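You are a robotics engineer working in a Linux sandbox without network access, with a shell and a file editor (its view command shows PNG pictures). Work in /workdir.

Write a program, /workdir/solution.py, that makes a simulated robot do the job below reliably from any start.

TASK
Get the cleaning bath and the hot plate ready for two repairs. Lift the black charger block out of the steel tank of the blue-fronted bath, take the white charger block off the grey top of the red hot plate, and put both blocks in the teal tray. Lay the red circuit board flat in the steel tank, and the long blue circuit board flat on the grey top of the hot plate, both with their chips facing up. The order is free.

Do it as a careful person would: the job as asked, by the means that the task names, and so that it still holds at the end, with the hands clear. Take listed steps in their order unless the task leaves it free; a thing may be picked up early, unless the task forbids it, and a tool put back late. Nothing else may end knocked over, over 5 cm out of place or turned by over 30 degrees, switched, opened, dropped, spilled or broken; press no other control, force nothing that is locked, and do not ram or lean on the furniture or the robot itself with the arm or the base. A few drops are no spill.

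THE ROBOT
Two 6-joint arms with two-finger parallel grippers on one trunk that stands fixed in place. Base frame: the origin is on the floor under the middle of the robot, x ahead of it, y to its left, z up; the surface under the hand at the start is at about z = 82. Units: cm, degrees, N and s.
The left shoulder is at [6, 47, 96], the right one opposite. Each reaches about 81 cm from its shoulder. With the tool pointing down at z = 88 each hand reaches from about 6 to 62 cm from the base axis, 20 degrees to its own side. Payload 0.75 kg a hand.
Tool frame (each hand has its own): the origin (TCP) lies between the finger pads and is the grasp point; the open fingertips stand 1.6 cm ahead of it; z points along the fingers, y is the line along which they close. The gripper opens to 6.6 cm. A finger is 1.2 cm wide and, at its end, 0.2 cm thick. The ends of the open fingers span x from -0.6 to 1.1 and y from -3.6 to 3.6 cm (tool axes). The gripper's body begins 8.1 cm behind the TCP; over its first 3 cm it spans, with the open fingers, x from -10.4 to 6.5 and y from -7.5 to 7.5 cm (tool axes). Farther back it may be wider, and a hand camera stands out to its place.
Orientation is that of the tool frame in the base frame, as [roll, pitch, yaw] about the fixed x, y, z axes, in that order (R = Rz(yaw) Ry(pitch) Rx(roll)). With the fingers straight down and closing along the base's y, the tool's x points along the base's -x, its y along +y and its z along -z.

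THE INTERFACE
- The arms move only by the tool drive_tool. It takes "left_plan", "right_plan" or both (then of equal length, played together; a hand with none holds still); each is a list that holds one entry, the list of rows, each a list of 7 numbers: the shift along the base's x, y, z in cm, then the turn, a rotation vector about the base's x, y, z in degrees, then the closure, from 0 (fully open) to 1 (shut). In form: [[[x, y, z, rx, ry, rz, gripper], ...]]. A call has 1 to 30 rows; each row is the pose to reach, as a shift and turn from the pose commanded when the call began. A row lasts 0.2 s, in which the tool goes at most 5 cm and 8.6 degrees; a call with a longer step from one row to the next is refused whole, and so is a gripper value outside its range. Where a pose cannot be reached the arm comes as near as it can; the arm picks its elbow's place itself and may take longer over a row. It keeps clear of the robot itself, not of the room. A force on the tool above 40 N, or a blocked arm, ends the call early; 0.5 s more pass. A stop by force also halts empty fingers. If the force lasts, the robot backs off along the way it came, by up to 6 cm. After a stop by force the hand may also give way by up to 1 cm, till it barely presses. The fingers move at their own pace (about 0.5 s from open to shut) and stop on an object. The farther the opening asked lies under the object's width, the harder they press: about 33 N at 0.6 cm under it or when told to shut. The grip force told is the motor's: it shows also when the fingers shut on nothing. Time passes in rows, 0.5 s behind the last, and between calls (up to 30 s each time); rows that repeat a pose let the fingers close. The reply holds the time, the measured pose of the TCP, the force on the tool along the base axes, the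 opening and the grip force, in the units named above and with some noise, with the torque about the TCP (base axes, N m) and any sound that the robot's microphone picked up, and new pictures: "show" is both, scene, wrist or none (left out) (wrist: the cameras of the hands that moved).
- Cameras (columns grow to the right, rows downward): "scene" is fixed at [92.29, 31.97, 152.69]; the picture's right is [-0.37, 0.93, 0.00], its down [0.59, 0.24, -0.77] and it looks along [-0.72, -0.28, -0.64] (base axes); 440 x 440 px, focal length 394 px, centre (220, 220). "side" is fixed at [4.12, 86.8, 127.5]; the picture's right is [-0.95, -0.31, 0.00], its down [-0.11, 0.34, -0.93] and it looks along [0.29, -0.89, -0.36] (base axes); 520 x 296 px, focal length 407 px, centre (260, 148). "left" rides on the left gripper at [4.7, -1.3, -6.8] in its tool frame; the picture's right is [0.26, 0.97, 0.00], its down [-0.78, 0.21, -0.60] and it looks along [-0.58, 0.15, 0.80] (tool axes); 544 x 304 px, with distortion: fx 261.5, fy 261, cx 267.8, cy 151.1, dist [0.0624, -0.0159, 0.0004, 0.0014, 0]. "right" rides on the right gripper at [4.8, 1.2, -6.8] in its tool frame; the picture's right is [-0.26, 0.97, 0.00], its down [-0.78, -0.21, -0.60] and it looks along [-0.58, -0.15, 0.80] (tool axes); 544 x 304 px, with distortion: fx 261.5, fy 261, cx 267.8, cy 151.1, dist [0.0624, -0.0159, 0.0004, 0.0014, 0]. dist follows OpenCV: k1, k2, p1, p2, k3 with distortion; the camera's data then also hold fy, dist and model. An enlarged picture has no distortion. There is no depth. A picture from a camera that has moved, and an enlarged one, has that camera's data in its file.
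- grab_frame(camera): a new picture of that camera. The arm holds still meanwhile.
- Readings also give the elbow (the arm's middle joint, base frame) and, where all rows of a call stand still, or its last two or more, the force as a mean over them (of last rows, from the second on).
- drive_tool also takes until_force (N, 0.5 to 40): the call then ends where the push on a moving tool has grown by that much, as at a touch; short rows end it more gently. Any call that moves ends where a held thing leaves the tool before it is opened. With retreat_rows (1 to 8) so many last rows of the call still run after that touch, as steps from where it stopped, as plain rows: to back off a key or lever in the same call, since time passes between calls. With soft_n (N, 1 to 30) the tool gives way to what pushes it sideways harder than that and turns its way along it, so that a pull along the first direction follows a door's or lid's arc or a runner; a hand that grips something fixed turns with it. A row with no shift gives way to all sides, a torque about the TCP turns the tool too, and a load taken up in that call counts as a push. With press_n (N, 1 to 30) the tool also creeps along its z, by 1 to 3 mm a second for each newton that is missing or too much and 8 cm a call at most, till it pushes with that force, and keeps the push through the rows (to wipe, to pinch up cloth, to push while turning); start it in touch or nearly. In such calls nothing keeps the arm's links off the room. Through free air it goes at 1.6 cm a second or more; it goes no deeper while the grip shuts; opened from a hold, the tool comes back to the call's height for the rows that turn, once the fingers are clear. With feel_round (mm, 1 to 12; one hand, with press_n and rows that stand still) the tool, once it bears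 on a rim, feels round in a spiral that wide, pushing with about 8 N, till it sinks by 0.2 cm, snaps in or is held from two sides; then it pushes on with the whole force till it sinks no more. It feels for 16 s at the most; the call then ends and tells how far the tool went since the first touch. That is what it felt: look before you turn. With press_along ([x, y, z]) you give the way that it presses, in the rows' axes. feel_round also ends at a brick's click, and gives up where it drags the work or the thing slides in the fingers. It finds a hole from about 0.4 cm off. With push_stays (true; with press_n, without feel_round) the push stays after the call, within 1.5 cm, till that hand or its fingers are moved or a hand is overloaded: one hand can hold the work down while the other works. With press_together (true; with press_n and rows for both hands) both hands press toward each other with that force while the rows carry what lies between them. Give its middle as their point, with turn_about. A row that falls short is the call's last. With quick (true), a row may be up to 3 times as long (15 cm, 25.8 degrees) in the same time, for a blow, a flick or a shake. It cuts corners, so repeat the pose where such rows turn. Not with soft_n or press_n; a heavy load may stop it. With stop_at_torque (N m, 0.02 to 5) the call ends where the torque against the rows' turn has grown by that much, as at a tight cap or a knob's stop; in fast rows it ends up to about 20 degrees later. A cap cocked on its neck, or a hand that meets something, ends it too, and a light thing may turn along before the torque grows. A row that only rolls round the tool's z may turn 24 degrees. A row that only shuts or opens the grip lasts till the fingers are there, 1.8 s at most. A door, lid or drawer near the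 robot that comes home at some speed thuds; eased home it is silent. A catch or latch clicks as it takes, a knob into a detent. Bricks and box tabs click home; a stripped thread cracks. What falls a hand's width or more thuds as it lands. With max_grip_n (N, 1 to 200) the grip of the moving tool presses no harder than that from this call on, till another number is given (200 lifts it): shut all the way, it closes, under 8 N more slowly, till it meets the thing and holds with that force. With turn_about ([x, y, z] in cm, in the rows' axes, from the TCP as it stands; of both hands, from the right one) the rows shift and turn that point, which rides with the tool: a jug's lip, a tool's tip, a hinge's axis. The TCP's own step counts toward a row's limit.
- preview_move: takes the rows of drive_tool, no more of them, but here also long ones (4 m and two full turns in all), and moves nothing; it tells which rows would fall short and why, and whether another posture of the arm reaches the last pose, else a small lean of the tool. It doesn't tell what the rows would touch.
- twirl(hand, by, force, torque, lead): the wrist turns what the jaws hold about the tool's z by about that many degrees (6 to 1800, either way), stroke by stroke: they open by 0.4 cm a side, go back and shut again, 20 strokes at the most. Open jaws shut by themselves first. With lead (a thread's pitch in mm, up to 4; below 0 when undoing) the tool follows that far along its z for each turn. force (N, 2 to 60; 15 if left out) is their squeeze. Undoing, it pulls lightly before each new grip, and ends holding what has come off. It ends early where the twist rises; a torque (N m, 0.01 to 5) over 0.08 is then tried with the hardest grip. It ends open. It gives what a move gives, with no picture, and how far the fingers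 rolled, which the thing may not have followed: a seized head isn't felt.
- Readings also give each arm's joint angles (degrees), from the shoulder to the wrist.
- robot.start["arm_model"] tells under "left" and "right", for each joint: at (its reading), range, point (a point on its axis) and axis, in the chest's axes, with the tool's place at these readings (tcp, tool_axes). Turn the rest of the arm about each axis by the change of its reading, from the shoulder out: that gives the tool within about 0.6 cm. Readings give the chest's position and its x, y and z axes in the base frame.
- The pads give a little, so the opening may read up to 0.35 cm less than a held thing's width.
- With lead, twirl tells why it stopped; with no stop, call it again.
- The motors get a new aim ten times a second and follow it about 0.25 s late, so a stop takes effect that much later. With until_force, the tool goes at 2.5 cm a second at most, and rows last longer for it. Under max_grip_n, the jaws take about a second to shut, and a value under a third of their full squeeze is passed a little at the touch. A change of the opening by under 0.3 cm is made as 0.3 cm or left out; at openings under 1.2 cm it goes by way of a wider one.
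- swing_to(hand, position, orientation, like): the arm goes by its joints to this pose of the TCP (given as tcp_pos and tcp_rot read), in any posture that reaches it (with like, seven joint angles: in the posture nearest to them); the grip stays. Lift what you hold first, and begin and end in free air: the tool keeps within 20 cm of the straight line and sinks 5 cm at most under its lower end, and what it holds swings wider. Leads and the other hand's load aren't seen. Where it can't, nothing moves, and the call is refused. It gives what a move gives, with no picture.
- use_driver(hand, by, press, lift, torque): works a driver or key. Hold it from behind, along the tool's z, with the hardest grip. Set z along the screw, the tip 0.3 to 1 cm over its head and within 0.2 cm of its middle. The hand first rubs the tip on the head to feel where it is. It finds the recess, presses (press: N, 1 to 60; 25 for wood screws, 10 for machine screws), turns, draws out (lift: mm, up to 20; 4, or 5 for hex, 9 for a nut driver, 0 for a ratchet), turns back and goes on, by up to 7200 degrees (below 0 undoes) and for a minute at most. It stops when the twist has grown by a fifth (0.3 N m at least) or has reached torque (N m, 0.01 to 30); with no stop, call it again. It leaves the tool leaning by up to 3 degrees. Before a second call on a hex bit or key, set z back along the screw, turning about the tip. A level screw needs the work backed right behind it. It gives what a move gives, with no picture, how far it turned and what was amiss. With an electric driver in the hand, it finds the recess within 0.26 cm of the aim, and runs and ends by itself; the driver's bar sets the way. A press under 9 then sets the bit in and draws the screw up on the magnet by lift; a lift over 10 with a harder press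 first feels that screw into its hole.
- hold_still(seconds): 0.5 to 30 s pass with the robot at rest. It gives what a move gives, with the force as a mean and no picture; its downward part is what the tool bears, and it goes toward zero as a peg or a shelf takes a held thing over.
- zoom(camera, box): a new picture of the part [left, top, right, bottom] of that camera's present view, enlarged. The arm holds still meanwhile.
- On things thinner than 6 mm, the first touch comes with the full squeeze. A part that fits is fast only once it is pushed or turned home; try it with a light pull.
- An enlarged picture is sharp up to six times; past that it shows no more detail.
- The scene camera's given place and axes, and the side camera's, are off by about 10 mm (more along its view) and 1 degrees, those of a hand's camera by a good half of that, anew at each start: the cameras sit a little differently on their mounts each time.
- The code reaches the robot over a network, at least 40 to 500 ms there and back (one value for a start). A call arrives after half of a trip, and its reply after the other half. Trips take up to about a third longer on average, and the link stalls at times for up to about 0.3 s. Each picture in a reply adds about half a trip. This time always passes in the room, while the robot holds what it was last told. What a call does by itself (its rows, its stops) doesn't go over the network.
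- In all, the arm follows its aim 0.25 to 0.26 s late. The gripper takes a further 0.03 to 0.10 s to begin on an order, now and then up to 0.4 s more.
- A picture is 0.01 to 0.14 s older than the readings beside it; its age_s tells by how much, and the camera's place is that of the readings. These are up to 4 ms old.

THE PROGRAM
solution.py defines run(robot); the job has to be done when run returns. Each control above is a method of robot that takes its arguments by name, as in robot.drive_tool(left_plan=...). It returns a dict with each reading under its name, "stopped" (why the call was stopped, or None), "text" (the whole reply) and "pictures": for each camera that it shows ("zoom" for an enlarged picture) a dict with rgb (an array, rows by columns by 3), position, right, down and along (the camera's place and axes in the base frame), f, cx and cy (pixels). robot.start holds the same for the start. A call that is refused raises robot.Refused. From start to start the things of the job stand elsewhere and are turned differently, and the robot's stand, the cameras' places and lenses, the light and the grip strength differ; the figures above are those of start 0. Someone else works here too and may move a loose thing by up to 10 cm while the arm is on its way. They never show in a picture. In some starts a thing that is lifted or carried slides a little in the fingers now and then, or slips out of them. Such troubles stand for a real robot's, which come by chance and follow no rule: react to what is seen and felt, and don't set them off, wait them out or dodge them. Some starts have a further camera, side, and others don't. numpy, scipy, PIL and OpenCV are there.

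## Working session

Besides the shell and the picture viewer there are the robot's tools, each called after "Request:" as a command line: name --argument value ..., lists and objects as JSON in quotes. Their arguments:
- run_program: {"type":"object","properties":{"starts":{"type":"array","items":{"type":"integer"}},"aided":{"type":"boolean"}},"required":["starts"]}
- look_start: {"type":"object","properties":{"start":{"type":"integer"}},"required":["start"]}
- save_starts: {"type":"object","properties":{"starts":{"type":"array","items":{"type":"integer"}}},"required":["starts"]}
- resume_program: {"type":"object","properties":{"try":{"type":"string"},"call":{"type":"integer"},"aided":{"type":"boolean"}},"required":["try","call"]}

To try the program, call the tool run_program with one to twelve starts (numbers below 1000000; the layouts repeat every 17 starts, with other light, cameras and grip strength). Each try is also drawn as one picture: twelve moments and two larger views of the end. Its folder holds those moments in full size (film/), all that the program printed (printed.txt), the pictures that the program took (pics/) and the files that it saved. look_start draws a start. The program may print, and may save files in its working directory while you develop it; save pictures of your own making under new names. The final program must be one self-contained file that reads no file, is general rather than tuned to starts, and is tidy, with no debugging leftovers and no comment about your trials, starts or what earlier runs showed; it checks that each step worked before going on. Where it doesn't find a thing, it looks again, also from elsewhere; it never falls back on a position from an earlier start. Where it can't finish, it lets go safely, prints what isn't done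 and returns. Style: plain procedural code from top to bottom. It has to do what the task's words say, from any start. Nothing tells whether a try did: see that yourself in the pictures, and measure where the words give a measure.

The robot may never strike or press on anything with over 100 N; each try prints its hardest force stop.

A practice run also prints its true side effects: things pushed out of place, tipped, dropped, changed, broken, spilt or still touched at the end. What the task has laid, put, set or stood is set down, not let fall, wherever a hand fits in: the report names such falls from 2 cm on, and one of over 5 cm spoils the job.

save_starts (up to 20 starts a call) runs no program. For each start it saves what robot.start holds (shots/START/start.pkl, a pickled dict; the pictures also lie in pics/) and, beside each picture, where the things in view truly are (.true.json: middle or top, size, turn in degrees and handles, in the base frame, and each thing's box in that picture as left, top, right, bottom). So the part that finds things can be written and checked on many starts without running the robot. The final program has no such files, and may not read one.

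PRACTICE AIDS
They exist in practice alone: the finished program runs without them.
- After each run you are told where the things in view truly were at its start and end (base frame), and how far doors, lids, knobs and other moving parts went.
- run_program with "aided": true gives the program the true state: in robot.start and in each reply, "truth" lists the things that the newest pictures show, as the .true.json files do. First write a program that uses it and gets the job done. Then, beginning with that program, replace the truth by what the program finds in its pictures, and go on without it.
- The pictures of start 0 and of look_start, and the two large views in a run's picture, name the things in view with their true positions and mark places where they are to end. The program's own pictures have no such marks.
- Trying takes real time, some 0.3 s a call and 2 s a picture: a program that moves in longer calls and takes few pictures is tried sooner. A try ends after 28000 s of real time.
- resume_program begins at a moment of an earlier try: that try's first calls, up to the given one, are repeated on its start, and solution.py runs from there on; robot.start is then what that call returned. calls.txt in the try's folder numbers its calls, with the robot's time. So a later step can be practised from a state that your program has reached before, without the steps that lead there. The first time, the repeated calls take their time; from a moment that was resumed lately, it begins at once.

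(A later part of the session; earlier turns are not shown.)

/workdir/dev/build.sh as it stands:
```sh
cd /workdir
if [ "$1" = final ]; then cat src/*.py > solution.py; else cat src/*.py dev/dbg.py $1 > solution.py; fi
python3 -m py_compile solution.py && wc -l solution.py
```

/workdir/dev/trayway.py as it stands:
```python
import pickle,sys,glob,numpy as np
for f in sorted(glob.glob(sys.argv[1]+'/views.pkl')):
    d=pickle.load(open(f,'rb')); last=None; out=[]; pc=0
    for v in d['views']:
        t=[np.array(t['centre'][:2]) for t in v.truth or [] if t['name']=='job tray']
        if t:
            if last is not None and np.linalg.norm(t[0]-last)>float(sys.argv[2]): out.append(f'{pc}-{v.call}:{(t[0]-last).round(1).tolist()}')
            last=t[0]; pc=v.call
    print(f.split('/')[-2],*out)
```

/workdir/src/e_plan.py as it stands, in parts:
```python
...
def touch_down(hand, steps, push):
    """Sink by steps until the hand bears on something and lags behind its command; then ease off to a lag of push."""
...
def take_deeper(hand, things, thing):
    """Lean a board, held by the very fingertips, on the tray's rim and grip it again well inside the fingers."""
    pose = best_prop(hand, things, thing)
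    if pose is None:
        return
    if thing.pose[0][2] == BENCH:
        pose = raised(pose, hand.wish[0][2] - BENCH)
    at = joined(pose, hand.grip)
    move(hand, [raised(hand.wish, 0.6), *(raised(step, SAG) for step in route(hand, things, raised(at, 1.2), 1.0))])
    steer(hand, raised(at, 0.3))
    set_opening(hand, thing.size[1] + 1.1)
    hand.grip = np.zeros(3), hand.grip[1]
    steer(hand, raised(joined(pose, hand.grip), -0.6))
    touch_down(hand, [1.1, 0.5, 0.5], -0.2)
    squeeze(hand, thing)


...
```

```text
truly, at the start (base frame, cm): wall charger middle [36.6, 33.1, 92.5], turned -92.0 degrees; job tray middle [41.0, 5.0, 83.2], turned 0.0 degrees; wall charger middle [43.4, -26.4, 92.5], turned -16.0 degrees; logic board middle [26.7, 4.4, 82.2], turned -179.0 degrees; ultrasonic bath tank top [36.7, 33.1, 91.2], turned -90.0 degrees; logic board middle [33.1, -9.9, 82.2], turned -93.0 degrees; preheater plate top [39.0, -29.0, 91.2], turned -90.0 degrees; ultrasonic bath stop button middle [27.8, 25.4, 87.0], slid to -0.0 (shut 0.0, open 0.3); ultrasonic bath start button middle [27.8, 29.0, 87.0], slid to -0.0 (shut 0.0, open 0.3); preheater heat dial middle [29.0, -29.3, 85.6], turned to 0.0 degrees (shut 0.0, open 240.0); preheater middle [39.0, -29.0, 86.6], turned -90.0 degrees; ultrasonic bath middle [36.7, 33.1, 89.3], turned -90.0 degrees; ultrasonic bath time dial middle [27.0, 34.0, 86.5], turned to 120.0 degrees (shut 0.0, open 240.0); preheater power switch middle [29.6, -35.5, 86.0], turned to -12.0 degrees (shut -12.0, open 12.0); mended lead left half middle [52.1, 12.3, 82.4]; sleeved splice middle [52.5, 5.5, 82.6], turned -88.0 degrees
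truly, at the end (base frame, cm): wall charger middle [40.3, 10.1, 83.7], turned -128.0 degrees; job tray middle [41.1, 4.8, 83.2], turned 0.0 degrees; wall charger middle [41.3, 0.9, 83.7], turned -3.0 degrees; logic board middle [35.9, 33.2, 91.4], turned -88.0 degrees; ultrasonic bath tank top [36.7, 33.1, 91.2], turned -90.0 degrees; logic board middle [38.5, -28.7, 91.4], turned -109.0 degrees; preheater plate top [39.0, -29.0, 91.2], turned -90.0 degrees; ultrasonic bath start button middle [27.8, 29.0, 87.0], slid to -0.0 (shut 0.0, open 0.3); preheater power switch middle [29.6, -35.5, 86.0], turned to -12.0 degrees (shut -12.0, open 12.0); ultrasonic bath middle [36.7, 33.1, 89.3], turned -90.0 degrees; ultrasonic bath stop button middle [27.8, 25.4, 87.0], slid to -0.0 (shut 0.0, open 0.3); preheater heat dial middle [29.0, -29.3, 85.6], turned to 0.0 degrees (shut 0.0, open 240.0); preheater middle [39.0, -29.0, 86.6], turned -90.0 degrees; ultrasonic bath cord middle [43.8, 43.0, 83.1]; ultrasonic bath plug middle [43.1, 52.0, 84.1], turned -88.0 degrees; preheater cord middle [51.1, -33.8, 83.7]
truly, parts that move: ultrasonic bath stop button slides from 0 (shut) to 3 (open) mm: -0 at the start, -0 to -0 on the way, -0 at the end; ultrasonic bath start button slides from 0 (shut) to 3 (open) mm: -0 at the start, -0 to -0 on the way, -0 at the end; preheater heat dial turns from 0 (shut) to 240 (open) degrees: 0 at the start, 0 to 0 on the way, 0 at the end; ultrasonic bath time dial turns from 0 (shut) to 240 (open) degrees: 120 at the start, 120 to 120 on the way, 120 at the end; preheater power switch turns from -12 (shut) to 12 (open) degrees: -12 at the start, -12 to -12 on the way, -12 at the end; board holder screw knob turns from 0 (shut) to 630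 (open) degrees: 0 at the start, 0 to 0 on the way, 0 at the end
                                                                                                                                                                                                                                                                                                                                                                                                                                                                                                                                                                                                                                                                                                                                                                                                                                                                                                                                                                                                                                                                                                                                                                                                                                                                                                                                                                                                                                                                                                                                                                                                                                                                                                                                                                                                                                                                                                                                                                                                                                                                                                                                                                                                                                                                                                                                                                                                                           ['wh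ite charger:ok', 'blue board:ok', 'black charger:ok', 'red board:ok', 'white charger:ok', 'blue board:ok', 'black charger:ok', 'red board:ok'] 243 calls 52 pictures

start 548: the program ran to its end; ended at 430 s after 249 calls; force stops 0; side effects: none; picture: runs/028_start548/film.png
truly, at the start (base frame, cm): wall charger middle [36.6, 28.1, 92.5], turned -92.0 degrees; job tray middle [41.0, 0.0, 83.2], turned 0.0 degrees; wall charger middle [44.0, -33.5, 92.5], turned -142.0 degrees; logic board middle [27.7, 3.7, 82.2], turned -18.0 degrees; ultrasonic bath tank top [36.7, 28.0, 91.2], turned -90.0 degrees; logic board middle [31.0, -16.1, 82.2], turned -114.0 degrees; preheater plate top [39.0, -34.0, 91.2], turned -90.0 degrees; ultrasonic bath stop button middle [27.8, 20.4, 87.0], slid to -0.0 (shut 0.0, open 0.3); ultrasonic bath start button middle [27.8, 24.0, 87.0], slid to -0.0 (shut 0.0, open 0.3); ultrasonic bath middle [36.8, 28.0, 89.3], turned -90.0 degrees; preheater middle [39.0, -34.0, 86.6], turned -90.0 degrees; preheater heat dial middle [28.9, -34.3, 85.6], turned to 0.0 degrees (shut 0.0, open 240.0); ultrasonic bath time dial middle [27.0, 29.0, 86.5], turned to 120.0 degrees (shut 0.0, open 240.0); preheater power switch middle [29.6, -40.5, 86.0], turned to -12.0 degrees (shut -12.0, open 12.0); tweezers middle [52.0, -23.0, 82.4], turned -80.0 degrees; mended lead right plug middle [53.0, -12.6, 82.6], turned -88.0 degrees
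truly, at the end (base frame, cm): wall charger middle [40.4, 4.9, 83.7], turned -140.0 degrees; job tray middle [40.8, -0.9, 83.2], turned 1.0 degrees; wall charger middle [40.5, -4.0, 83.7], turned -93.0 degrees; logic board middle [37.9, 28.8, 91.4], turned 91.0 degrees; ultrasonic bath tank top [36.7, 28.1, 91.2], turned -90.0 degrees; logic board middle [38.8, -33.6, 91.4], turned -151.0 degrees; preheater plate top [39.0, -34.0, 91.2], turned -90.0 degrees; ultrasonic bath time dial middle [27.0, 29.0, 86.5], turned to 120.0 degrees (shut 0.0, open 240.0); preheater heat dial middle [29.0, -34.3, 85.6], turned to 0.0 degrees (shut 0.0, open 240.0); preheater power switch middle [29.6, -40.5, 86.0], turned to -12.0 degrees (shut -12.0, open 12.0); ultrasonic bath start button middle [27.8, 24.0, 87.0], slid to -0.0 (shut 0.0, open 0.3); ultrasonic bath middle [36.8, 28.1, 89.3], turned -90.0 degrees; preheater middle [39.0, -34.0, 86.6], turned -90.0 degrees; ultrasonic bath plug middle [42.8, 47.2, 84.1], turned -86.0 degrees; ultrasonic bath cord middle [43.8, 38.0, 83.0]; preheater cord middle [51.1, -38.8, 83.7]
truly, parts that move: ultrasonic bath stop button slides from 0 (shut) to 3 (open) mm: -0 at the start, -0 to -0 on the way, -0 at the end; ultrasonic bath start button slides from 0 (shut) to 3 (open) mm: -0 at the start, -0 to -0 on the way, -0 at the end; preheater heat dial turns from 0 (shut) to 240 (open) degrees: 0 at the start, 0 to 0 on the way, 0 at the end; ultrasonic bath time dial turns from 0 (shut) to 240 (open) degrees: 120 at the start, 120 to 120 on the way, 120 at the end; preheater power switch turns from -12 (shut) to 12 (open) degrees: -12 at the start, -12 to -12 on the way, -12 at the end; board holder screw knob turns from 0 (shut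) to 630 (open) degrees: 0 at the start, 0 to 0 on the way, 0 at the end; board holder jaw slides from 0 (shut) to 14 (open) mm: 0 at the start, 0 to 0 on the way, 0 at the end
                                                                                                                                                                                                                                                                                                                                                                                                                                                                                                                                                                                                                                                                                                                                                                                                                                                                                                                                                                                                                                                                                                                                                                                                                                                                                                                                                                                                                                                                                                                                                                                                                                                                                                                                                                                                                                                                                                                                                                                                                                                                                                                                                                                                                                                                                                               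                                                                                                            ['white charger:ok', 'blue board:ok', 'black charger:ok', 'red board:ok', 'white charger:ok', 'blue board:ok', 'black charger:ok', 'red board:ok'] 249 calls 52 pictures
```

```bash
cd /workdir && python3 dev/trayway.py 'runs/028_start*' 0.25; for d in runs/028_start*; do echo $d $(grep -a 'squeezed' $d/printed.txt | awk '{for(i=1;i<=NF;i++) if($i=="squeezed") printf "%s ", $(i+1)}'); done; grep -a -n -B8 -A30 'held thing left' runs/028_start561/printed.txt | cut -c1-190 | head -70
```

```text
028_start544
028_start545 92-116:[-0.8, -0.3] 168-190:[0.2, 0.5]
028_start546 92-115:[-0.3, -0.2] 168-191:[0.2, 0.3]
028_start547
028_start548 89-111:[-0.2, -0.8]
028_start561
028_start578 161-185:[-0.2, 0.3]
028_start595 89-109:[-0.7, -0.5]
runs/028_start544 3.94 4.49 4.21 3.94 4.49 4.25
runs/028_start545 3.9 4.5 4.24 3.9 4.47 4.47
runs/028_start546 3.91 4.49 4.3 3.91 4.49 4.21
runs/028_start547 3.9 4.49 4.29 3.9 4.49 4.21
runs/028_start548 3.93 4.49 4.24 3.91 4.49 4.49
runs/028_start561 3.9 4.55 4.29 3.93 4.5 4.21
runs/028_start578 3.89 4.49 4.2 3.91 4.49 4.18
runs/028_start595 3.92 4.48 4.24 3.92 4.48 4.48
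111-[123   202]   find blue board v[33] r1.4 0.88/0.53 (30.1,-7.5,82.0|166) rise 0.4 0.1s
112-[123   202]     opening 6.6 gap 6.6 0.0 (27.9,-6.9,85.2|167)
113-[124   203]     steer (28.2,-7.0,84.1|166) err [ 0.1  -0.    0.02  0.21 -0.08  0.3 ] F [-1.2, -2.1, 2.4]
114-[125   204]     steer (28.2,-7.0,83.3|166) err [ 0.05 -0.09 -0.03 -0.32  0.27 -0.01] F [0.8, 2.7, 6.1]
115-[125   204]     touch from (28.2,-7.1,83.3|166) err [ 0.05 -0.09 -0.03 -0.32  0.27 -0.01] F [0.8, 2.7, 6.1]
116-[128   208]     touched at (28.3,-7.0,82.4|166) F [-0.1, 0.9, 14.2]
117-[129   210]     squeezed 4.55 31.7 (28.4,-6.7,82.4|166) F [-0.4, 1.0, 7.8]
118-[129   210] prop (40.4,-2.1,83.7|90) (40.4,-0.3,84.4|90) from (28.2,-7.0,82.4|166)
119:[130   214] !! TEXT ['stopped in row 16 (right hand): the held thing left the tool; the commanded pose is now the measured one']
120:blue board: the right hand fell short of its aim (stopped in row 16 (right hand): the held thing left the tool; the commanded pose is now the measured one)
121-[131   216]     opening 5.6 gap 5.56 0.1 (40.0,-0.6,87.4|91)
122-[133   219]     opening 6.6 gap 6.58 0.0 (40.1,-0.6,91.7|91)
123-[133   219] let go
124-[134   222]     travel right (34.2,-1.0,104.0|59) -> (34.2,-1.0,104.0|59) err [ 0.29  0.26 -0.36 -1.31 -0.25  0.53] gap 6.58
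125-[136   223]   find tray v[34] r14 0.67/0.88 (41.6,11.7,82.0|-0) rise -0.4 0.4s
126-[137   226]     travel right (37.4,-5.8,95.0|53) -> (37.4,-5.8,95.0|53) err [ 0.1   0.33  0.87  0.05 -1.1   0.61] gap 6.58
127-[139   227]   find blue board v[35] r14 0.71/0.90 (38.3,-3.1,82.0|96) rise 1.6 0.5s
128-[139   227]   find blue board v[35] r14 0.43/0.88 (38.3,-0.8,82.0|97) rise -1.2 0.4s
129-[139   227]   find blue board v[35] r14 0.88/0.85 (38.2,-3.3,82.0|99) rise 0.8 0.4s
130-[139   227]   find blue board v[35] r14 0.77/0.90 (38.0,-3.2,82.0|93) rise 1.6 0.4s
131-[140   231]     travel right (34.0,-2.9,95.0|-6) -> (34.0,-2.9,95.0|-6) err [ 0.18 -0.07  0.63 -1.76 -0.4   0.7 ] gap 6.58
132-[142   233]   find blue board v[36] r14 0.80/1.00 (38.8,-2.9,82.0|94) rise 0.4 0.4s
133-[142   233]   find blue board v[36] r14 0.50/1.00 (38.6,-5.8,82.0|-89) rise 1.2 0.3s
134-[142   233]   find blue board v[36] r14 0.89/0.95 (38.2,-3.1,82.0|97) rise 0.8 0.4s
135-[142   233]   find blue board v[36] r14 0.75/1.00 (38.5,-2.7,82.0|89) rise -0.8 0.4s
136-[142   233] grip 0.9 (array([0., 0., 0.]), np.float64(-0.0), np.float64(0.0)) 6.6 0.0s
137-[143   239]     travel right (38.5,-5.4,90.3|97) -> (38.5,-5.4,90.3|97) err [-0.09 -0.1   0.43  0.07 -0.11  0.14] gap 6.58
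138-[144   241]     steer (38.4,-4.6,87.8|97) err [ 0.27  0.07  0.56  0.36 -0.28  0.01] F [-1.2, -1.4, 4.5]
139-[145   241]   find blue board v[37] r1.4 0.81/0.65 (38.2,-3.2,82.0|97) rise 0.4 0.1s
140-[146   243]     steer (38.3,-4.0,85.1|97) err [ 0.03  0.09 -0.05  0.28  0.18 -0.24] F [0.3, -0.9, 4.9]
141-[147   243]   find blue board v[38] r1.4 0.77/0.45 (38.2,-3.1,82.0|97) rise 0.8 0.1s
142-[147   243]     opening 6.6 gap 6.58 0.2 (38.3,-3.9,85.1|97)
143-[148   245]     steer (38.3,-3.6,84.5|97) err [-0.03 -0.03  0.04  0.3  -0.1  -0.04] F [-1.2, -1.3, 4.2]
144-[149   246]     steer (38.2,-3.4,83.7|97) err [-0.21 -0.29 -0.39 -0.86  0.47  0.15] F [-12.8, -15.0, 1.9]
145-[149   246]     touch from (38.0,-3.7,83.3|97) err [-0.21 -0.29 -0.39 -0.86  0.47  0.15] F [-12.8, -15.0, 1.9]
146-[152   249]     touched at (38.4,-3.4,82.7|97) F [0.2, -0.7, 7.8]
147-[153   252]     squeezed 4.29 32.4 (38.3,-3.3,82.7|97) F [2.8, 2.4, 5.7]
148-[153   252] put blue board grip [-0.02  0.    0.  ] cost 0.3
149-[154   256]     touch from (38.8,-23.2,93.1|78) err [ 0.09  0.2   1.04  0.58 -0.36  0.39] F [5.7, 4.0, 5.7]
150-[159   261]     touched at (38.8,-23.2,91.5|78) F [-5.6, -6.0, 0.6]
--
270-[280   449]   find red board v[60] r14 0.75/1.00 (34.7,39.0,91.2|4) rise -0.8 0.3s
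271-[280   449]   find red board v[60] r14 0.74/1.00 (35.8,39.0,91.2|1) rise -1.2 0.3s
272-[280   449] DELIVERED red board (35.2,39.1,91.2|3)
273-[281   452]     travel left (22.0,36.0,110.0|-0) -> (22.0,36.0,110.0|-0) err [ 0.47 -0.19  0.32  0.09 -0.07  0.1 ] gap 6.6
274-black charger to the tray: done
275-white charger to the tray: done
276-red board to the bath: done
277-blue board to the hot plate: done
278:                                                                                                                                                                                          
```

```bash
cd /workdir && for s in 545 548 595 546; do echo == $s; grep -a -A8 '\] prop' runs/028_start$s/printed.txt | grep -a -v 'opening' | cut -c1-170; done
```

```text
== 545
[136   218] prop (45.2,-8.4,83.7|-94) (45.2,-8.4,83.7|86) from (33.3,-12.9,82.0|69)
[138   223]     steer (45.2,-8.4,84.0|86) err [ 0.3   0.08  0.37  0.44 -0.28 -0.03] F [3.2, 1.3, 6.2]
[140   226]     steer (45.2,-8.4,83.1|86) err [0.1  0.03 0.02 0.01 0.08 0.02] F [-4.3, -4.3, 3.2]
[140   226]     touch from (45.3,-8.4,83.1|86) err [0.1  0.03 0.02 0.01 0.08 0.02] F [-4.3, -4.3, 3.2]
[144   230]     touched at (45.4,-8.3,81.9|86) F [-0.4, -2.1, 5.3]
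[145   232]     squeezed 4.24 33.3 (45.1,-8.3,81.9|86) F [-2.0, -2.4, 6.5]
[145   232] put blue board grip [0. 0. 0.] cost 0.1
[146   237]     touch from (45.2,-30.1,92.3|36) err [-0.21 -0.06  0.16  0.82  0.81  0.17] F [6.8, 2.6, 4.2]
--
[210   327] prop (36.1,4.6,83.7|179) (35.1,4.7,83.3|179) from (31.3,5.3,82.4|-125)
[212   332]     steer (35.1,4.7,84.0|179) err [ 0.05  0.07  0.11  0.07 -0.06  0.12] F [9.8, -18.3, -3.7]
[214   335]     steer (36.1,4.6,83.5|179) err [-0.31  0.08  0.83 -0.62 -0.28 -0.12] F [-5.9, 8.9, -1.9]
[214   335]     touch from (35.8,4.7,84.3|179) err [-0.31  0.08  0.83 -0.62 -0.28 -0.12] F [-5.9, 8.9, -1.9]
[218   339]     touched at (35.9,4.7,83.2|179) F [-1.1, 1.6, -3.8]
[219   342]     squeezed 4.47 32.0 (35.9,4.7,83.3|179) F [1.0, -0.8, -0.8]
[219   342] put red board grip [0. 0. 0.] cost 1.5
[221   350]     touch from (41.6,32.9,92.8|2) err [-0.17  0.    0.73 -0.71 -0.39 -0.09] F [3.5, -2.0, 6.2]
== 548
[132   227] prop (32.0,-7.8,83.7|1) (30.4,-7.8,83.1|-179) from (29.6,-15.6,82.4|155)
[134   232]     steer (30.4,-7.8,83.8|-179) err [ 0.1   0.35  0.36  0.25 -0.26  0.01] F [2.5, 4.1, 6.1]
[136   236]     steer (32.0,-7.8,83.5|-179) err [-0.35 -0.02 -0.27  0.08 -0.17  0.32] F [-4.5, -5.1, 3.8]
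[136   236]     touch from (31.7,-7.8,83.2|-179) err [-0.35 -0.02 -0.27  0.08 -0.17  0.32] F [-4.5, -5.1, 3.8]
[138   238]     touched at (31.8,-7.6,82.8|-178) F [0.2, 4.3, 4.9]
[139   241]     squeezed 4.24 32.6 (31.8,-7.7,82.8|-179) F [-0.7, -1.2, 2.1]
[139   241] put blue board grip [0. 0. 0.] cost 0.7
[140   246]     touch from (39.1,-33.9,92.8|119) err [-0.1   0.07  0.75  0.12  1.23  0.01] F [2.5, 2.1, 7.0]
--
[206   351] prop (31.3,0.5,83.7|2) (31.3,0.4,83.7|-178) from (27.2,3.5,82.2|-107)
[208   357]     steer (31.3,0.4,84.2|-178) err [-0.11  0.14 -0.17  0.23  0.32 -0.33] F [7.8, -20.0, -4.1]
[210   360]     steer (31.3,0.5,83.3|-178) err [-0.03 -0.12  0.79 -0.86 -0.24  0.06] F [2.3, -5.7, -0.9]
[210   360]     touch from (31.3,0.3,84.1|-178) err [-0.03 -0.12  0.79 -0.86 -0.24  0.06] F [2.3, -5.7, -0.9]
[214   364]     touched at (31.3,0.5,83.5|-178) F [-2.4, 6.7, -5.3]
[215   366]     squeezed 4.49 30.3 (31.3,0.5,83.6|-178) F [1.5, -5.4, 0.4]
[215   366] put red board grip [0. 0. 0.] cost 1.5
[217   376]     touch from (36.3,28.5,93.1|2) err [-0.26  0.22  0.95 -0.96 -0.5   0.05] F [0.8, -1.2, 6.2]
== 595
[149   233] prop (41.2,-1.9,83.7|-85) (41.2,-1.9,83.7|95) from (30.5,-4.7,82.4|-14)
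[151   240]     steer (41.2,-1.9,84.4|95) err [ 0.37  0.06  0.53  0.56 -0.39 -0.08] F [2.3, 2.0, 4.5]
[153   243]     steer (41.2,-1.9,83.5|95) err [ 0.11 -0.    0.24 -0.16 -0.25 -0.03] F [3.2, 2.0, 5.2]
[153   243]     touch from (41.3,-1.9,83.8|95) err [ 0.11 -0.    0.24 -0.16 -0.25 -0.03] F [3.2, 2.0, 5.2]
[156   246]     touched at (41.3,-1.9,82.8|95) F [4.6, 4.1, 9.6]
[157   248]     squeezed 4.24 32.9 (41.1,-1.9,82.8|95) F [-0.3, -2.4, 8.2]
[157   248] put blue board grip [0. 0. 0.] cost 0.5
[158   255]     touch from (38.5,-23.7,92.9|-30) err [ 0.   -0.05  0.81  0.17 -0.94  0.39] F [2.5, 2.7, 6.5]
--
[236   368] prop (32.1,9.5,83.7|-173) (31.8,9.5,83.6|-173) from (26.1,9.2,82.2|-93)
[238   374]     steer (31.8,9.5,84.1|-173) err [ 0.12  0.07  0.06 -0.05 -0.29 -0.14] F [7.6, -15.0, -4.9]
[240   376]     steer (32.1,9.5,83.3|-173) err [ 0.03 -0.15  0.88 -0.96 -0.51 -0.1 ] F [2.9, -7.6, 0.6]
[240   376]     touch from (32.2,9.4,84.2|-173) err [ 0.03 -0.15  0.88 -0.96 -0.51 -0.1 ] F [2.9, -7.6, 0.6]
[244   380]     touched at (32.1,9.6,82.9|-173) F [-1.8, 4.9, -3.8]
[245   383]     squeezed 4.48 32.1 (32.1,9.5,83.0|-173) F [-1.4, 0.7, -0.6]
[245   383] put red board grip [0. 0. 0.] cost 1.2
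[247   392]     touch from (36.1,38.6,92.8|4) err [-0.17  0.    0.74 -0.96 -0.39 -0.05] F [1.5, -0.9, 6.4]
== 546
[135   221] prop (41.1,-8.4,83.7|89) (41.1,-8.2,83.7|89) from (28.1,-8.2,82.0|63)
[137   226]     steer (41.1,-8.2,84.0|89) err [ 0.29  0.1   0.36  0.72 -0.51  0.01] F [3.1, 1.3, 5.3]
[139   229]     steer (41.1,-8.4,83.1|89) err [ 0.02  0.08  0.11  0.36 -0.21 -0.13] F [-1.9, -2.1, 2.7]
[139   229]     touch from (41.1,-8.3,83.2|89) err [ 0.02  0.08  0.11  0.36 -0.21 -0.13] F [-1.9, -2.1, 2.7]
[143   233]     touched at (41.0,-8.3,81.9|89) F [-0.4, -1.6, 2.8]
[144   236]     squeezed 4.3 32.2 (40.7,-8.2,81.9|89) F [0.1, -0.4, 4.7]
[144   236] put blue board grip [0. 0. 0.] cost 0.0
[145   241]     touch from (40.1,-30.2,92.9|27) err [-0.18  0.12  0.77  0.9   0.05  0.23] F [1.2, 1.4, 5.3]
--
[210   340] prop (32.4,6.6,83.7|180) (32.6,6.6,83.8|-0) from (28.5,7.0,82.2|-72)
[212   345]     steer (32.6,6.6,84.3|-0) err [-0.09  0.15 -0.12  0.9   0.22  0.29] F [-5.6, 14.7, 3.2]
[214   350]     steer (32.4,6.6,83.3|-0) err [ 0.27 -0.55  0.49 -0.79 -0.38  0.08] F [2.5, -4.2, 5.7]
[214   350]     touch from (32.7,6.1,83.8|0) err [ 0.27 -0.55  0.49 -0.79 -0.38  0.08] F [2.5, -4.2, 5.7]
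[218   354]     touched at (32.7,6.1,82.4|-0) F [1.4, -1.6, 4.2]
[219   356]     squeezed 4.21 32.7 (32.7,6.2,82.3|-0) F [2.3, -3.1, 4.7]
[219   356] put red board grip [0. 0. 0.] cost 1.1
[220   361]     touch from (37.4,33.2,93.0|2) err [-0.06  0.04  0.87 -0.84 -0.38 -0.  ] F [2.9, -2.4, 6.6]
```

```bash
cd /workdir && python3 - <<'E'
p='src/e_plan.py'; s=open(p).read()
old="    touch_down(hand, [1.1, 0.5, 0.5], -0.2)\n"
new="    touch_down(hand, [1.1] + [0.5] * 4, -0.2)\n"
assert s.count(old)==1
open(p,'w').write(s.replace(old,new))
E
sh dev/build.sh
```

```text
1234 solution.py
```

Request:
run_program --starts '[545,548,595,549,550]' --aided true

```text
start 545: the program ran to its end; ended at 454 s after 284 calls; force stops 0; side effects: none; picture: runs/029_start545/film.png
truly, at the start (base frame, cm): wall charger middle [41.6, 33.1, 92.5], turned -92.0 degrees; job tray middle [46.0, 5.0, 83.2], turned 0.0 degrees; wall charger middle [38.5, -31.2, 92.5], turned -146.0 degrees; logic board middle [32.4, 6.8, 82.2], turned 145.0 degrees; ultrasonic bath tank top [41.7, 33.1, 91.2], turned -90.0 degrees; logic board middle [32.0, -12.8, 82.2], turned 161.0 degrees; preheater plate top [44.0, -29.0, 91.2], turned -90.0 degrees; ultrasonic bath stop button middle [32.8, 25.4, 87.0], slid to -0.0 (shut 0.0, open 0.3); preheater heat dial middle [34.0, -29.3, 85.6], turned to 0.0 degrees (shut 0.0, open 240.0); ultrasonic bath start button middle [32.8, 29.0, 87.0], slid to -0.0 (shut 0.0, open 0.3); preheater middle [44.0, -29.0, 86.6], turned -90.0 degrees; preheater power switch middle [34.6, -35.5, 86.0], turned to -12.0 degrees (shut -12.0, open 12.0); ultrasonic bath middle [41.7, 33.1, 89.3], turned -90.0 degrees; ultrasonic bath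 time dial middle [32.0, 34.0, 86.5], turned to 120.0 degrees (shut 0.0, open 240.0); tweezers middle [57.0, -18.0, 82.4], turned -80.0 degrees; mended lead right plug middle [58.0, -7.6, 82.6], turned -88.0 degrees
truly, at the end (base frame, cm): wall charger middle [45.4, 10.2, 83.7], turned -140.0 degrees; job tray middle [45.6, 4.9, 83.2], turned 0.0 degrees; wall charger middle [46.0, 0.4, 83.7], turned 180.0 degrees; logic board middle [42.8, 33.5, 91.4], turned -87.0 degrees; ultrasonic bath tank top [41.7, 33.1, 91.2], turned -90.0 degrees; logic board middle [43.7, -30.3, 91.4], turned 131.0 degrees; preheater plate top [44.0, -29.0, 91.2], turned -90.0 degrees; ultrasonic bath time dial middle [32.0, 34.0, 86.5], turned to 120.0 degrees (shut 0.0, open 240.0); preheater power switch middle [34.6, -35.5, 86.0], turned to -12.0 degrees (shut -12.0, open 12.0); ultrasonic bath start button middle [32.8, 29.0, 87.0], slid to -0.0 (shut 0.0, open 0.3); preheater heat dial middle [34.0, -29.3, 85.6], turned to 0.0 degrees (shut 0.0, open 240.0); ultrasonic bath stop button middle [32.8, 25.4, 87.0], slid to -0.0 (shut 0.0, open 0.3); ultrasonic bath middle [41.7, 33.1, 89.3], turned -90.0 degrees; preheater middle [44.0, -29.0, 86.6], turned -90.0 degrees; ultrasonic bath cord middle [48.8, 43.0, 83.1]; ultrasonic bath plug middle [48.1, 52.0, 84.1], turned -87.0 degrees
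truly, parts that move: ultrasonic bath stop button slides from 0 (shut) to 3 (open) mm: -0 at the start, -0 to -0 on the way, -0 at the end; preheater heat dial turns from 0 (shut) to 240 (open) degrees: 0 at the start, 0 to 0 on the way, 0 at the end; ultrasonic bath start button slides from 0 (shut) to 3 (open) mm: -0 at the start, -0 to -0 on the way, -0 at the end; preheater power switch turns from -12 (shut) to 12 (open) degrees: -12 at the start, -12 to -12 on the way, -12 at the end; ultrasonic bath time dial turns from 0 (shut) to 240 (open) degrees: 120 at the start, 120 to 120 on the way, 120 at the end; board holder screw knob turns from 0 (shut) to 630 (open) degrees: 0 at the start, 0 to 0 on the way, 0 at the end
                                                                                                                                                                                                                                                                                                                                                                                                                                                                                                                                                                                                                                                                                                                                                                                                                                                                                                                                                                                                                                                                                                                                                                                                                                                                                                                                                                                                                                                                                                                                                                                                                                                                                                                              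                                                                                                                                                                                                                                                                                                                                                                                                                                                                                                                                                                                                                                                             ['white charger:ok', 'blue board:ok', 'moved? black charger', 'slid', 'black charger:ok', 'red board:ok', 'white charger:ok', 'blue board:ok', 'black charger:ok', 'red board:ok'] 284 calls 61 pictures

start 548: the program ran to its end; ended at 469 s after 271 calls; force stops 0; side effects: none; picture: runs/029_start548/film.png
truly, at the start (base frame, cm): wall charger middle [36.6, 28.1, 92.5], turned -92.0 degrees; job tray middle [41.0, 0.0, 83.2], turned 0.0 degrees; wall charger middle [44.0, -33.5, 92.5], turned -142.0 degrees; logic board middle [27.7, 3.7, 82.2], turned -18.0 degrees; ultrasonic bath tank top [36.7, 28.0, 91.2], turned -90.0 degrees; logic board middle [31.0, -16.1, 82.2], turned -114.0 degrees; preheater plate top [39.0, -34.0, 91.2], turned -90.0 degrees; ultrasonic bath stop button middle [27.8, 20.4, 87.0], slid to -0.0 (shut 0.0, open 0.3); ultrasonic bath start button middle [27.8, 24.0, 87.0], slid to -0.0 (shut 0.0, open 0.3); ultrasonic bath middle [36.8, 28.0, 89.3], turned -90.0 degrees; preheater middle [39.0, -34.0, 86.6], turned -90.0 degrees; preheater heat dial middle [28.9, -34.3, 85.6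], turned to 0.0 degrees (shut 0.0, open 240.0); ultrasonic bath time dial middle [27.0, 29.0, 86.5], turned to 120.0 degrees (shut 0.0, open 240.0); preheater power switch middle [29.6, -40.5, 86.0], turned to -12.0 degrees (shut -12.0, open 12.0); tweezers middle [52.0, -23.0, 82.4], turned -80.0 degrees; mended lead right plug middle [53.0, -12.6, 82.6], turned -88.0 degrees
truly, at the end (base frame, cm): wall charger middle [40.5, 5.3, 83.7], turned -148.0 degrees; job tray middle [40.8, -0.4, 83.2], turned 0.0 degrees; wall charger middle [40.3, -3.9, 83.7], turned -92.0 degrees; logic board middle [37.9, 28.7, 91.4], turned 91.0 degrees; ultrasonic bath tank top [36.7, 28.1, 91.2], turned -90.0 degrees; logic board middle [39.8, -34.1, 91.4], turned -150.0 degrees; preheater plate top [39.0, -34.0, 91.2], turned -90.0 degrees; ultrasonic bath time dial middle [27.0, 29.0, 86.5], turned to 120.0 degrees (shut 0.0, open 240.0); preheater heat dial middle [28.9, -34.3, 85.6], turned to 0.0 degrees (shut 0.0, open 240.0); preheater power switch middle [29.6, -40.5, 86.0], turned to -12.0 degrees (shut -12.0, open 12.0); ultrasonic bath start button middle [27.8, 24.0, 87.0], slid to -0.0 (shut 0.0, open 0.3); ultrasonic bath middle [36.8, 28.1, 89.3], turned -90.0 degrees; preheater middle [39.0, -34.0, 86.6], turned -90.0 degrees; ultrasonic bath plug middle [42.8, 47.2, 84.1], turned -86.0 degrees; ultrasonic bath cord middle [43.8, 38.0, 83.0]; preheater cord middle [51.1, -38.8, 83.7]
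truly, parts that move: ultrasonic bath stop button slides from 0 (shut) to 3 (open) mm: -0 at the start, -0 to -0 on the way, -0 at the end; ultrasonic bath start button slides from 0 (shut) to 3 (open) mm: -0 at the start, -0 to -0 on the way, -0 at the end; preheater heat dial turns from 0 (shut) to 240 (open) degrees: 0 at the start, 0 to 0 on the way, 0 at the end; ultrasonic bath time dial turns from 0 (shut) to 240 (open) degrees: 120 at the start, 120 to 120 on the way, 120 at the end; preheater power switch turns from -12 (shut) to 12 (open) degrees: -12 at the start, -12 to -12 on the way, -12 at the end; board holder screw knob turns from 0 (shut) to 630 (open) degrees: 0 at the start, 0 to 0 on the way, 0 at the end; board holder jaw slides from 0 (shut) to 14 (open) mm: 0 at the start, 0 to 0 on the way, 0 at the end
                                                                                                                                                                                                                                                                                                                                                                                                                                                                                                                                                                                                                                                                                                                                                                                                                                                                                                                                                                                                                                                                                                                                                                                                                                                                                                                                                                                                                                                                                                                                                                                                                      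                                                                                                                                                                                                                                                                                                                                                                                                                                                                                                                                                                                                                                                                                                                                                                  ['white charger:ok', '! the held thing left the tool;', 'blue board:ok', 'black charger:ok', 'red board:ok', 'white charger:ok', 'blue board:ok', 'black charger:ok', 'red board:ok'] 271 calls 56 pictures

start 595: the program ran to its end; ended at 452 s after 289 calls; force stops 0; side effects: none; picture: runs/029_start595/film.png
truly, at the start (base frame, cm): wall charger middle [36.6, 38.1, 92.5], turned -92.0 degrees; job tray middle [42.0, 10.5, 83.4], turned 1.0 degrees; wall charger middle [42.3, -25.5, 92.5], turned -34.0 degrees; logic board middle [31.4, 6.2, 82.2], turned 177.0 degrees; ultrasonic bath tank top [36.7, 38.0, 91.2], turned -90.0 degrees; logic board middle [30.5, -7.5, 82.2], turned 76.0 degrees; preheater plate top [39.0, -24.0, 91.2], turned -90.0 degrees; preheater middle [39.0, -24.0, 86.6], turned -90.0 degrees; preheater heat dial middle [28.9, -24.3, 85.6], turned to 0.0 degrees (shut 0.0, open 240.0); ultrasonic bath stop button middle [27.8, 30.4, 87.0], slid to -0.0 (shut 0.0, open 0.3); preheater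 power switch middle [29.6, -30.5, 86.0], turned to -12.0 degrees (shut -12.0, open 12.0); ultrasonic bath start button middle [27.8, 34.0, 87.0], slid to -0.0 (shut 0.0, open 0.3); tweezers middle [52.0, -13.0, 82.4], turned -80.0 degrees; ultrasonic bath middle [36.8, 38.0, 89.3], turned -90.0 degrees; mended lead right plug middle [53.0, -2.6, 82.6], turned -88.0 degrees; ultrasonic bath time dial middle [27.0, 39.0, 86.5], turned to 120.0 degrees (shut 0.0, open 240.0)
truly, at the end (base frame, cm): wall charger middle [40.7, 15.6, 83.8], turned -135.0 degrees; job tray middle [41.5, 10.2, 83.4], turned 5.0 degrees; wall charger middle [41.5, 5.2, 83.8], turned 9.0 degrees; logic board middle [37.3, 38.7, 91.4], turned -89.0 degrees; ultrasonic bath tank top [36.7, 38.1, 91.2], turned -90.0 degrees; logic board middle [38.0, -23.4, 91.4], turned 58.0 degrees; preheater plate top [39.0, -24.0, 91.2], turned -90.0 degrees; ultrasonic bath start button middle [27.8, 34.0, 87.0], slid to -0.0 (shut 0.0, open 0.3); ultrasonic bath time dial middle [27.0, 39.0, 86.5], turned to 120.0 degrees (shut 0.0, open 240.0); ultrasonic bath stop button middle [27.8, 30.4, 87.0], slid to -0.0 (shut 0.0, open 0.3); ultrasonic bath middle [36.8, 38.1, 89.3], turned -90.0 degrees; preheater power switch middle [29.6, -30.5, 86.0], turned to -12.0 degrees (shut -12.0, open 12.0); preheater heat dial middle [28.9, -24.3, 85.6], turned to 0.0 degrees (shut 0.0, open 240.0); preheater middle [39.0, -24.0, 86.6], turned -90.0 degrees; ultrasonic bath cord middle [43.8, 48.0, 83.1]; ultrasonic bath plug middle [43.2, 57.0, 84.1], turned -88.0 degrees
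truly, parts that move: preheater heat dial turns from 0 (shut) to 240 (open) degrees: 0 at the start, 0 to 0 on the way, 0 at the end; ultrasonic bath stop button slides from 0 (shut) to 3 (open) mm: -0 at the start, -0 to -0 on the way, -0 at the end; preheater power switch turns from -12 (shut) to 12 (open) degrees: -12 at the start, -12 to -12 on the way, -12 at the end; ultrasonic bath start button slides from 0 (shut) to 3 (open) mm: -0 at the start, -0 to -0 on the way, -0 at the end; ultrasonic bath time dial turns from 0 (shut) to 240 (open) degrees: 120 at the start, 120 to 120 on the way, 120 at the end; board holder screw knob turns from 0 (shut) to 630 (open) degrees: 0 at the start, 0 to 0 on the way, 0 at the end
                                                                                                                                                                                                                                                                                                                                                                                                                                                                                                                                                                                                                                                                                                                                                                                                                                                                                                                                                                                                                                                                                                                                                                                                                                                                                                                                                                                                                                                                                                                                                                                                                                                                                                                              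                                                                                                                                                                                                                                                                                                                                                                                                                                                                                                                                                                                                                                                                             ['white charger:ok', 'slid', 'blue board:ok', 'black charger:ok', 'slid', 'red board:ok', 'white charger:ok', 'blue board:ok', 'black charger:ok', 'red board:ok'] 289 calls 60 pictures

start 549: the program ran to its end; ended at 1688 s after 821 calls; force stops 4, the hardest at 55 N; side effects: wall charger was let fall 3 cm into its place; picture: runs/029_start549/film.png
truly, at the start (base frame, cm): wall charger middle [36.6, 33.1, 92.5], turned -92.0 degrees; job tray middle [42.2, 5.8, 83.4], turned -4.0 degrees; wall charger middle [37.5, -34.0, 92.5], turned -144.0 degrees; logic board middle [29.8, 10.7, 82.2], turned 3.0 degrees; ultrasonic bath tank top [36.7, 33.1, 91.2], turned -90.0 degrees; logic board middle [32.1, -13.7, 82.2], turned -36.0 degrees; preheater plate top [39.0, -29.0, 91.2], turned -90.0 degrees; ultrasonic bath stop button middle [27.8, 25.4, 87.0], slid to -0.0 (shut 0.0, open 0.3); ultrasonic bath start button middle [27.8, 29.0, 87.0], slid to -0.0 (shut 0.0, open 0.3); preheater heat dial middle [29.0, -29.3, 85.6], turned to 0.0 degrees (shut 0.0, open 240.0); preheater middle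 [39.0, -29.0, 86.6], turned -90.0 degrees; ultrasonic bath middle [36.7, 33.1, 89.3], turned -90.0 degrees; ultrasonic bath time dial middle [27.0, 34.0, 86.5], turned to 120.0 degrees (shut 0.0, open 240.0); preheater power switch middle [29.6, -35.5, 86.0], turned to -12.0 degrees (shut -12.0, open 12.0); mended lead left half middle [52.1, 12.3, 82.4]; mended lead left plug middle [52.0, 18.6, 82.6], turned -88.0 degrees
truly, at the end (base frame, cm): wall charger middle [40.5, 31.1, 93.9], turned -81.0 degrees; job tray middle [42.0, 5.3, 83.2], turned 0.0 degrees; wall charger middle [41.5, 2.2, 83.7], turned 180.0 degrees; logic board middle [36.4, 35.3, 91.4], turned 94.0 degrees; ultrasonic bath tank top [36.7, 33.1, 91.2], turned -90.0 degrees; logic board middle [38.4, -29.3, 91.4], turned -62.0 degrees; preheater plate top [39.0, -29.0, 91.2], turned -90.0 degrees; ultrasonic bath time dial middle [27.0, 34.0, 86.5], turned to 120.0 degrees (shut 0.0, open 240.0); ultrasonic bath start button middle [27.8, 29.0, 87.0], slid to -0.0 (shut 0.0, open 0.3); preheater power switch middle [29.6, -35.5, 86.0], turned to -12.0 degrees (shut -12.0, open 12.0); ultrasonic bath stop button middle [27.8, 25.4, 87.0], slid to -0.0 (shut 0.0, open 0.3); ultrasonic bath middle [36.7, 33.1, 89.3], turned -90.0 degrees; preheater heat dial middle [29.0, -29.3, 85.6], turned to 0.0 degrees (shut 0.0, open 240.0); preheater middle [39.0, -29.0, 86.6], turned -90.0 degrees; ultrasonic bath cord middle [43.8, 43.0, 83.2]; ultrasonic bath plug middle [43.1, 52.1, 84.2], turned -85.0 degrees
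truly, parts that move: ultrasonic bath stop button slides from 0 (shut) to 3 (open) mm: -0 at the start, -0 to -0 on the way, -0 at the end; ultrasonic bath start button slides from 0 (shut) to 3 (open) mm: -0 at the start, -0 to -0 on the way, -0 at the end; preheater heat dial turns from 0 (shut) to 240 (open) degrees: 0 at the start, 0 to 0 on the way, 0 at the end; ultrasonic bath time dial turns from 0 (shut) to 240 (open) degrees: 120 at the start, 120 to 120 on the way, 120 at the end; preheater power switch turns from -12 (shut) to 12 (open) degrees: -12 at the start, -12 to -12 on the way, -12 at the end; board holder screw knob turns from 0 (shut) to 630 (open) degrees: 0 at the start, 0 to 0 on the way, 0 at the end; board holder jaw slides from 0 (shut) to 14 (open) mm: 0 at the start, 0 to 0 on the way, 0 at the end
                                                                                                                                                                                                                                                                                                                                                                                                                                                                                                                                                                                                                                                                                                                                                                                                                                                                                                                                                                                                                                                                                                                                                                                                                                                                                                                                                                                                                                                                                                                                                                                                                      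                                                                                                                                                                                                                       ['white charger:ok', 'blue board:ok', '!the held thing left the tool; ', 'diff', 'black charger:FAILED', '! the force on the tool passed ', '! the held thing left the tool;', '! the held thing left the tool;', '! the force on the tool passed ', '! the force on the tool passed ', '! the force on the tool passed ', 'red board:ok', 'white charger:ok', 'blue board:ok', 'moved? black charger', 'diff', 'moved? black charger', 'diff', 'moved? black charger', 'diff', 'moved? black charger', 'moved? black charger', 'moved? black charger', 'moved? black charger', 'diff', 'moved? black charger', 'diff', 'moved? black charger', 'diff', 'moved? black charger', 'diff', 'black charger:FAILED', 'red board:ok'] 821 calls 203 pictures

start 550: the program ran to its end; ended at 488 s after 266 calls; force stops 0; side effects: none; picture: runs/029_start550/film.png
truly, at the start (base frame, cm): wall charger middle [36.6, 33.1, 92.5], turned -92.0 degrees; job tray middle [41.0, 5.0, 83.2], turned 0.0 degrees; wall charger middle [40.1, -26.6, 92.5], turned -24.0 degrees; logic board middle [27.0, 9.6, 82.2], turned 117.0 degrees; ultrasonic bath tank top [36.7, 33.1, 91.2], turned -90.0 degrees; logic board middle [29.3, -13.4, 82.2], turned -66.0 degrees; preheater plate top [39.0, -29.0, 91.2], turned -90.0 degrees; ultrasonic bath stop button middle [27.8, 25.4, 87.0], slid to -0.0 (shut 0.0, open 0.3); ultrasonic bath start button middle [27.8, 29.0, 87.0], slid to -0.0 (shut 0.0, open 0.3); preheater middle [39.0, -29.0, 86.6], turned -90.0 degrees; ultrasonic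 bath middle [36.7, 33.1, 89.3], turned -90.0 degrees; preheater heat dial middle [29.0, -29.3, 85.6], turned to 0.0 degrees (shut 0.0, open 240.0); ultrasonic bath time dial middle [27.0, 34.0, 86.5], turned to 120.0 degrees (shut 0.0, open 240.0); preheater power switch middle [29.6, -35.5, 86.0], turned to -12.0 degrees (shut -12.0, open 12.0); mended lead left plug middle [52.0, 18.6, 82.6], turned -88.0 degrees; mended lead left half middle [52.1, 12.3, 82.4]
truly, at the end (base frame, cm): wall charger middle [39.9, 10.3, 83.7], turned -131.0 degrees; job tray middle [40.8, 4.7, 83.2], turned 0.0 degrees; wall charger middle [40.7, 1.3, 83.7], turned -1.0 degrees; logic board middle [35.8, 33.1, 91.4], turned 92.0 degrees; ultrasonic bath tank top [36.7, 33.1, 91.2], turned -90.0 degrees; logic board middle [38.0, -29.0, 91.4], turned -90.0 degrees; preheater plate top [39.0, -29.0, 91.2], turned -90.0 degrees; preheater power switch middle [29.6, -35.5, 86.0], turned to -12.0 degrees (shut -12.0, open 12.0); ultrasonic bath middle [36.7, 33.1, 89.3], turned -90.0 degrees; ultrasonic bath stop button middle [27.8, 25.4, 87.0], slid to -0.0 (shut 0.0, open 0.3); preheater heat dial middle [29.0, -29.3, 85.6], turned to 0.0 degrees (shut 0.0, open 240.0); preheater middle [39.0, -29.0, 86.6], turned -90.0 degrees; ultrasonic bath cord middle [43.8, 43.1, 83.1]; ultrasonic bath plug middle [43.1, 52.0, 84.1], turned -88.0 degrees; preheater cord middle [51.1, -33.8, 83.7]; screwdriver middle [50.7, -37.2, 82.6], turned 0.0 degrees
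truly, parts that move: ultrasonic bath stop button slides from 0 (shut) to 3 (open) mm: -0 at the start, -0 to -0 on the way, -0 at the end; ultrasonic bath start button slides from 0 (shut) to 3 (open) mm: -0 at the start, -0 to -0 on the way, -0 at the end; preheater heat dial turns from 0 (shut) to 240 (open) degrees: 0 at the start, 0 to 0 on the way, 0 at the end; ultrasonic bath time dial turns from 0 (shut) to 240 (open) degrees: 120 at the start, 120 to 120 on the way, 120 at the end; preheater power switch turns from -12 (shut) to 12 (open) degrees: -12 at the start, -12 to -12 on the way, -12 at the end; board holder screw knob turns from 0 (shut) to 630 (open) degrees: 0 at the start, 0 to 0 on the way, 0 at the end; board holder jaw slides from 0 (shut) to 14 (open) mm: 0 at the start, 0 to 0 on the way, 0 at the end
                                                                                                                                                                                                                                                                                                                                                                                                                                                                                                                                                                                                                                                                                                                                                                                                                                                                                                                                                                                                                                                                                                                                                                                                                                                                                                                                                                                                                                                                                                                                                                                                                      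                                                                                                                                                                                                                                                                                                                                                                                                                                                                                                                                                                                                                                                                                                                                                                                             ['white charger:ok', 'slid', 'blue board:ok', 'black charger:ok', 'red board:ok', 'white charger:ok', 'blue board:ok', 'black charger:ok', 'red board:ok'] 266 calls 56 pictures
```

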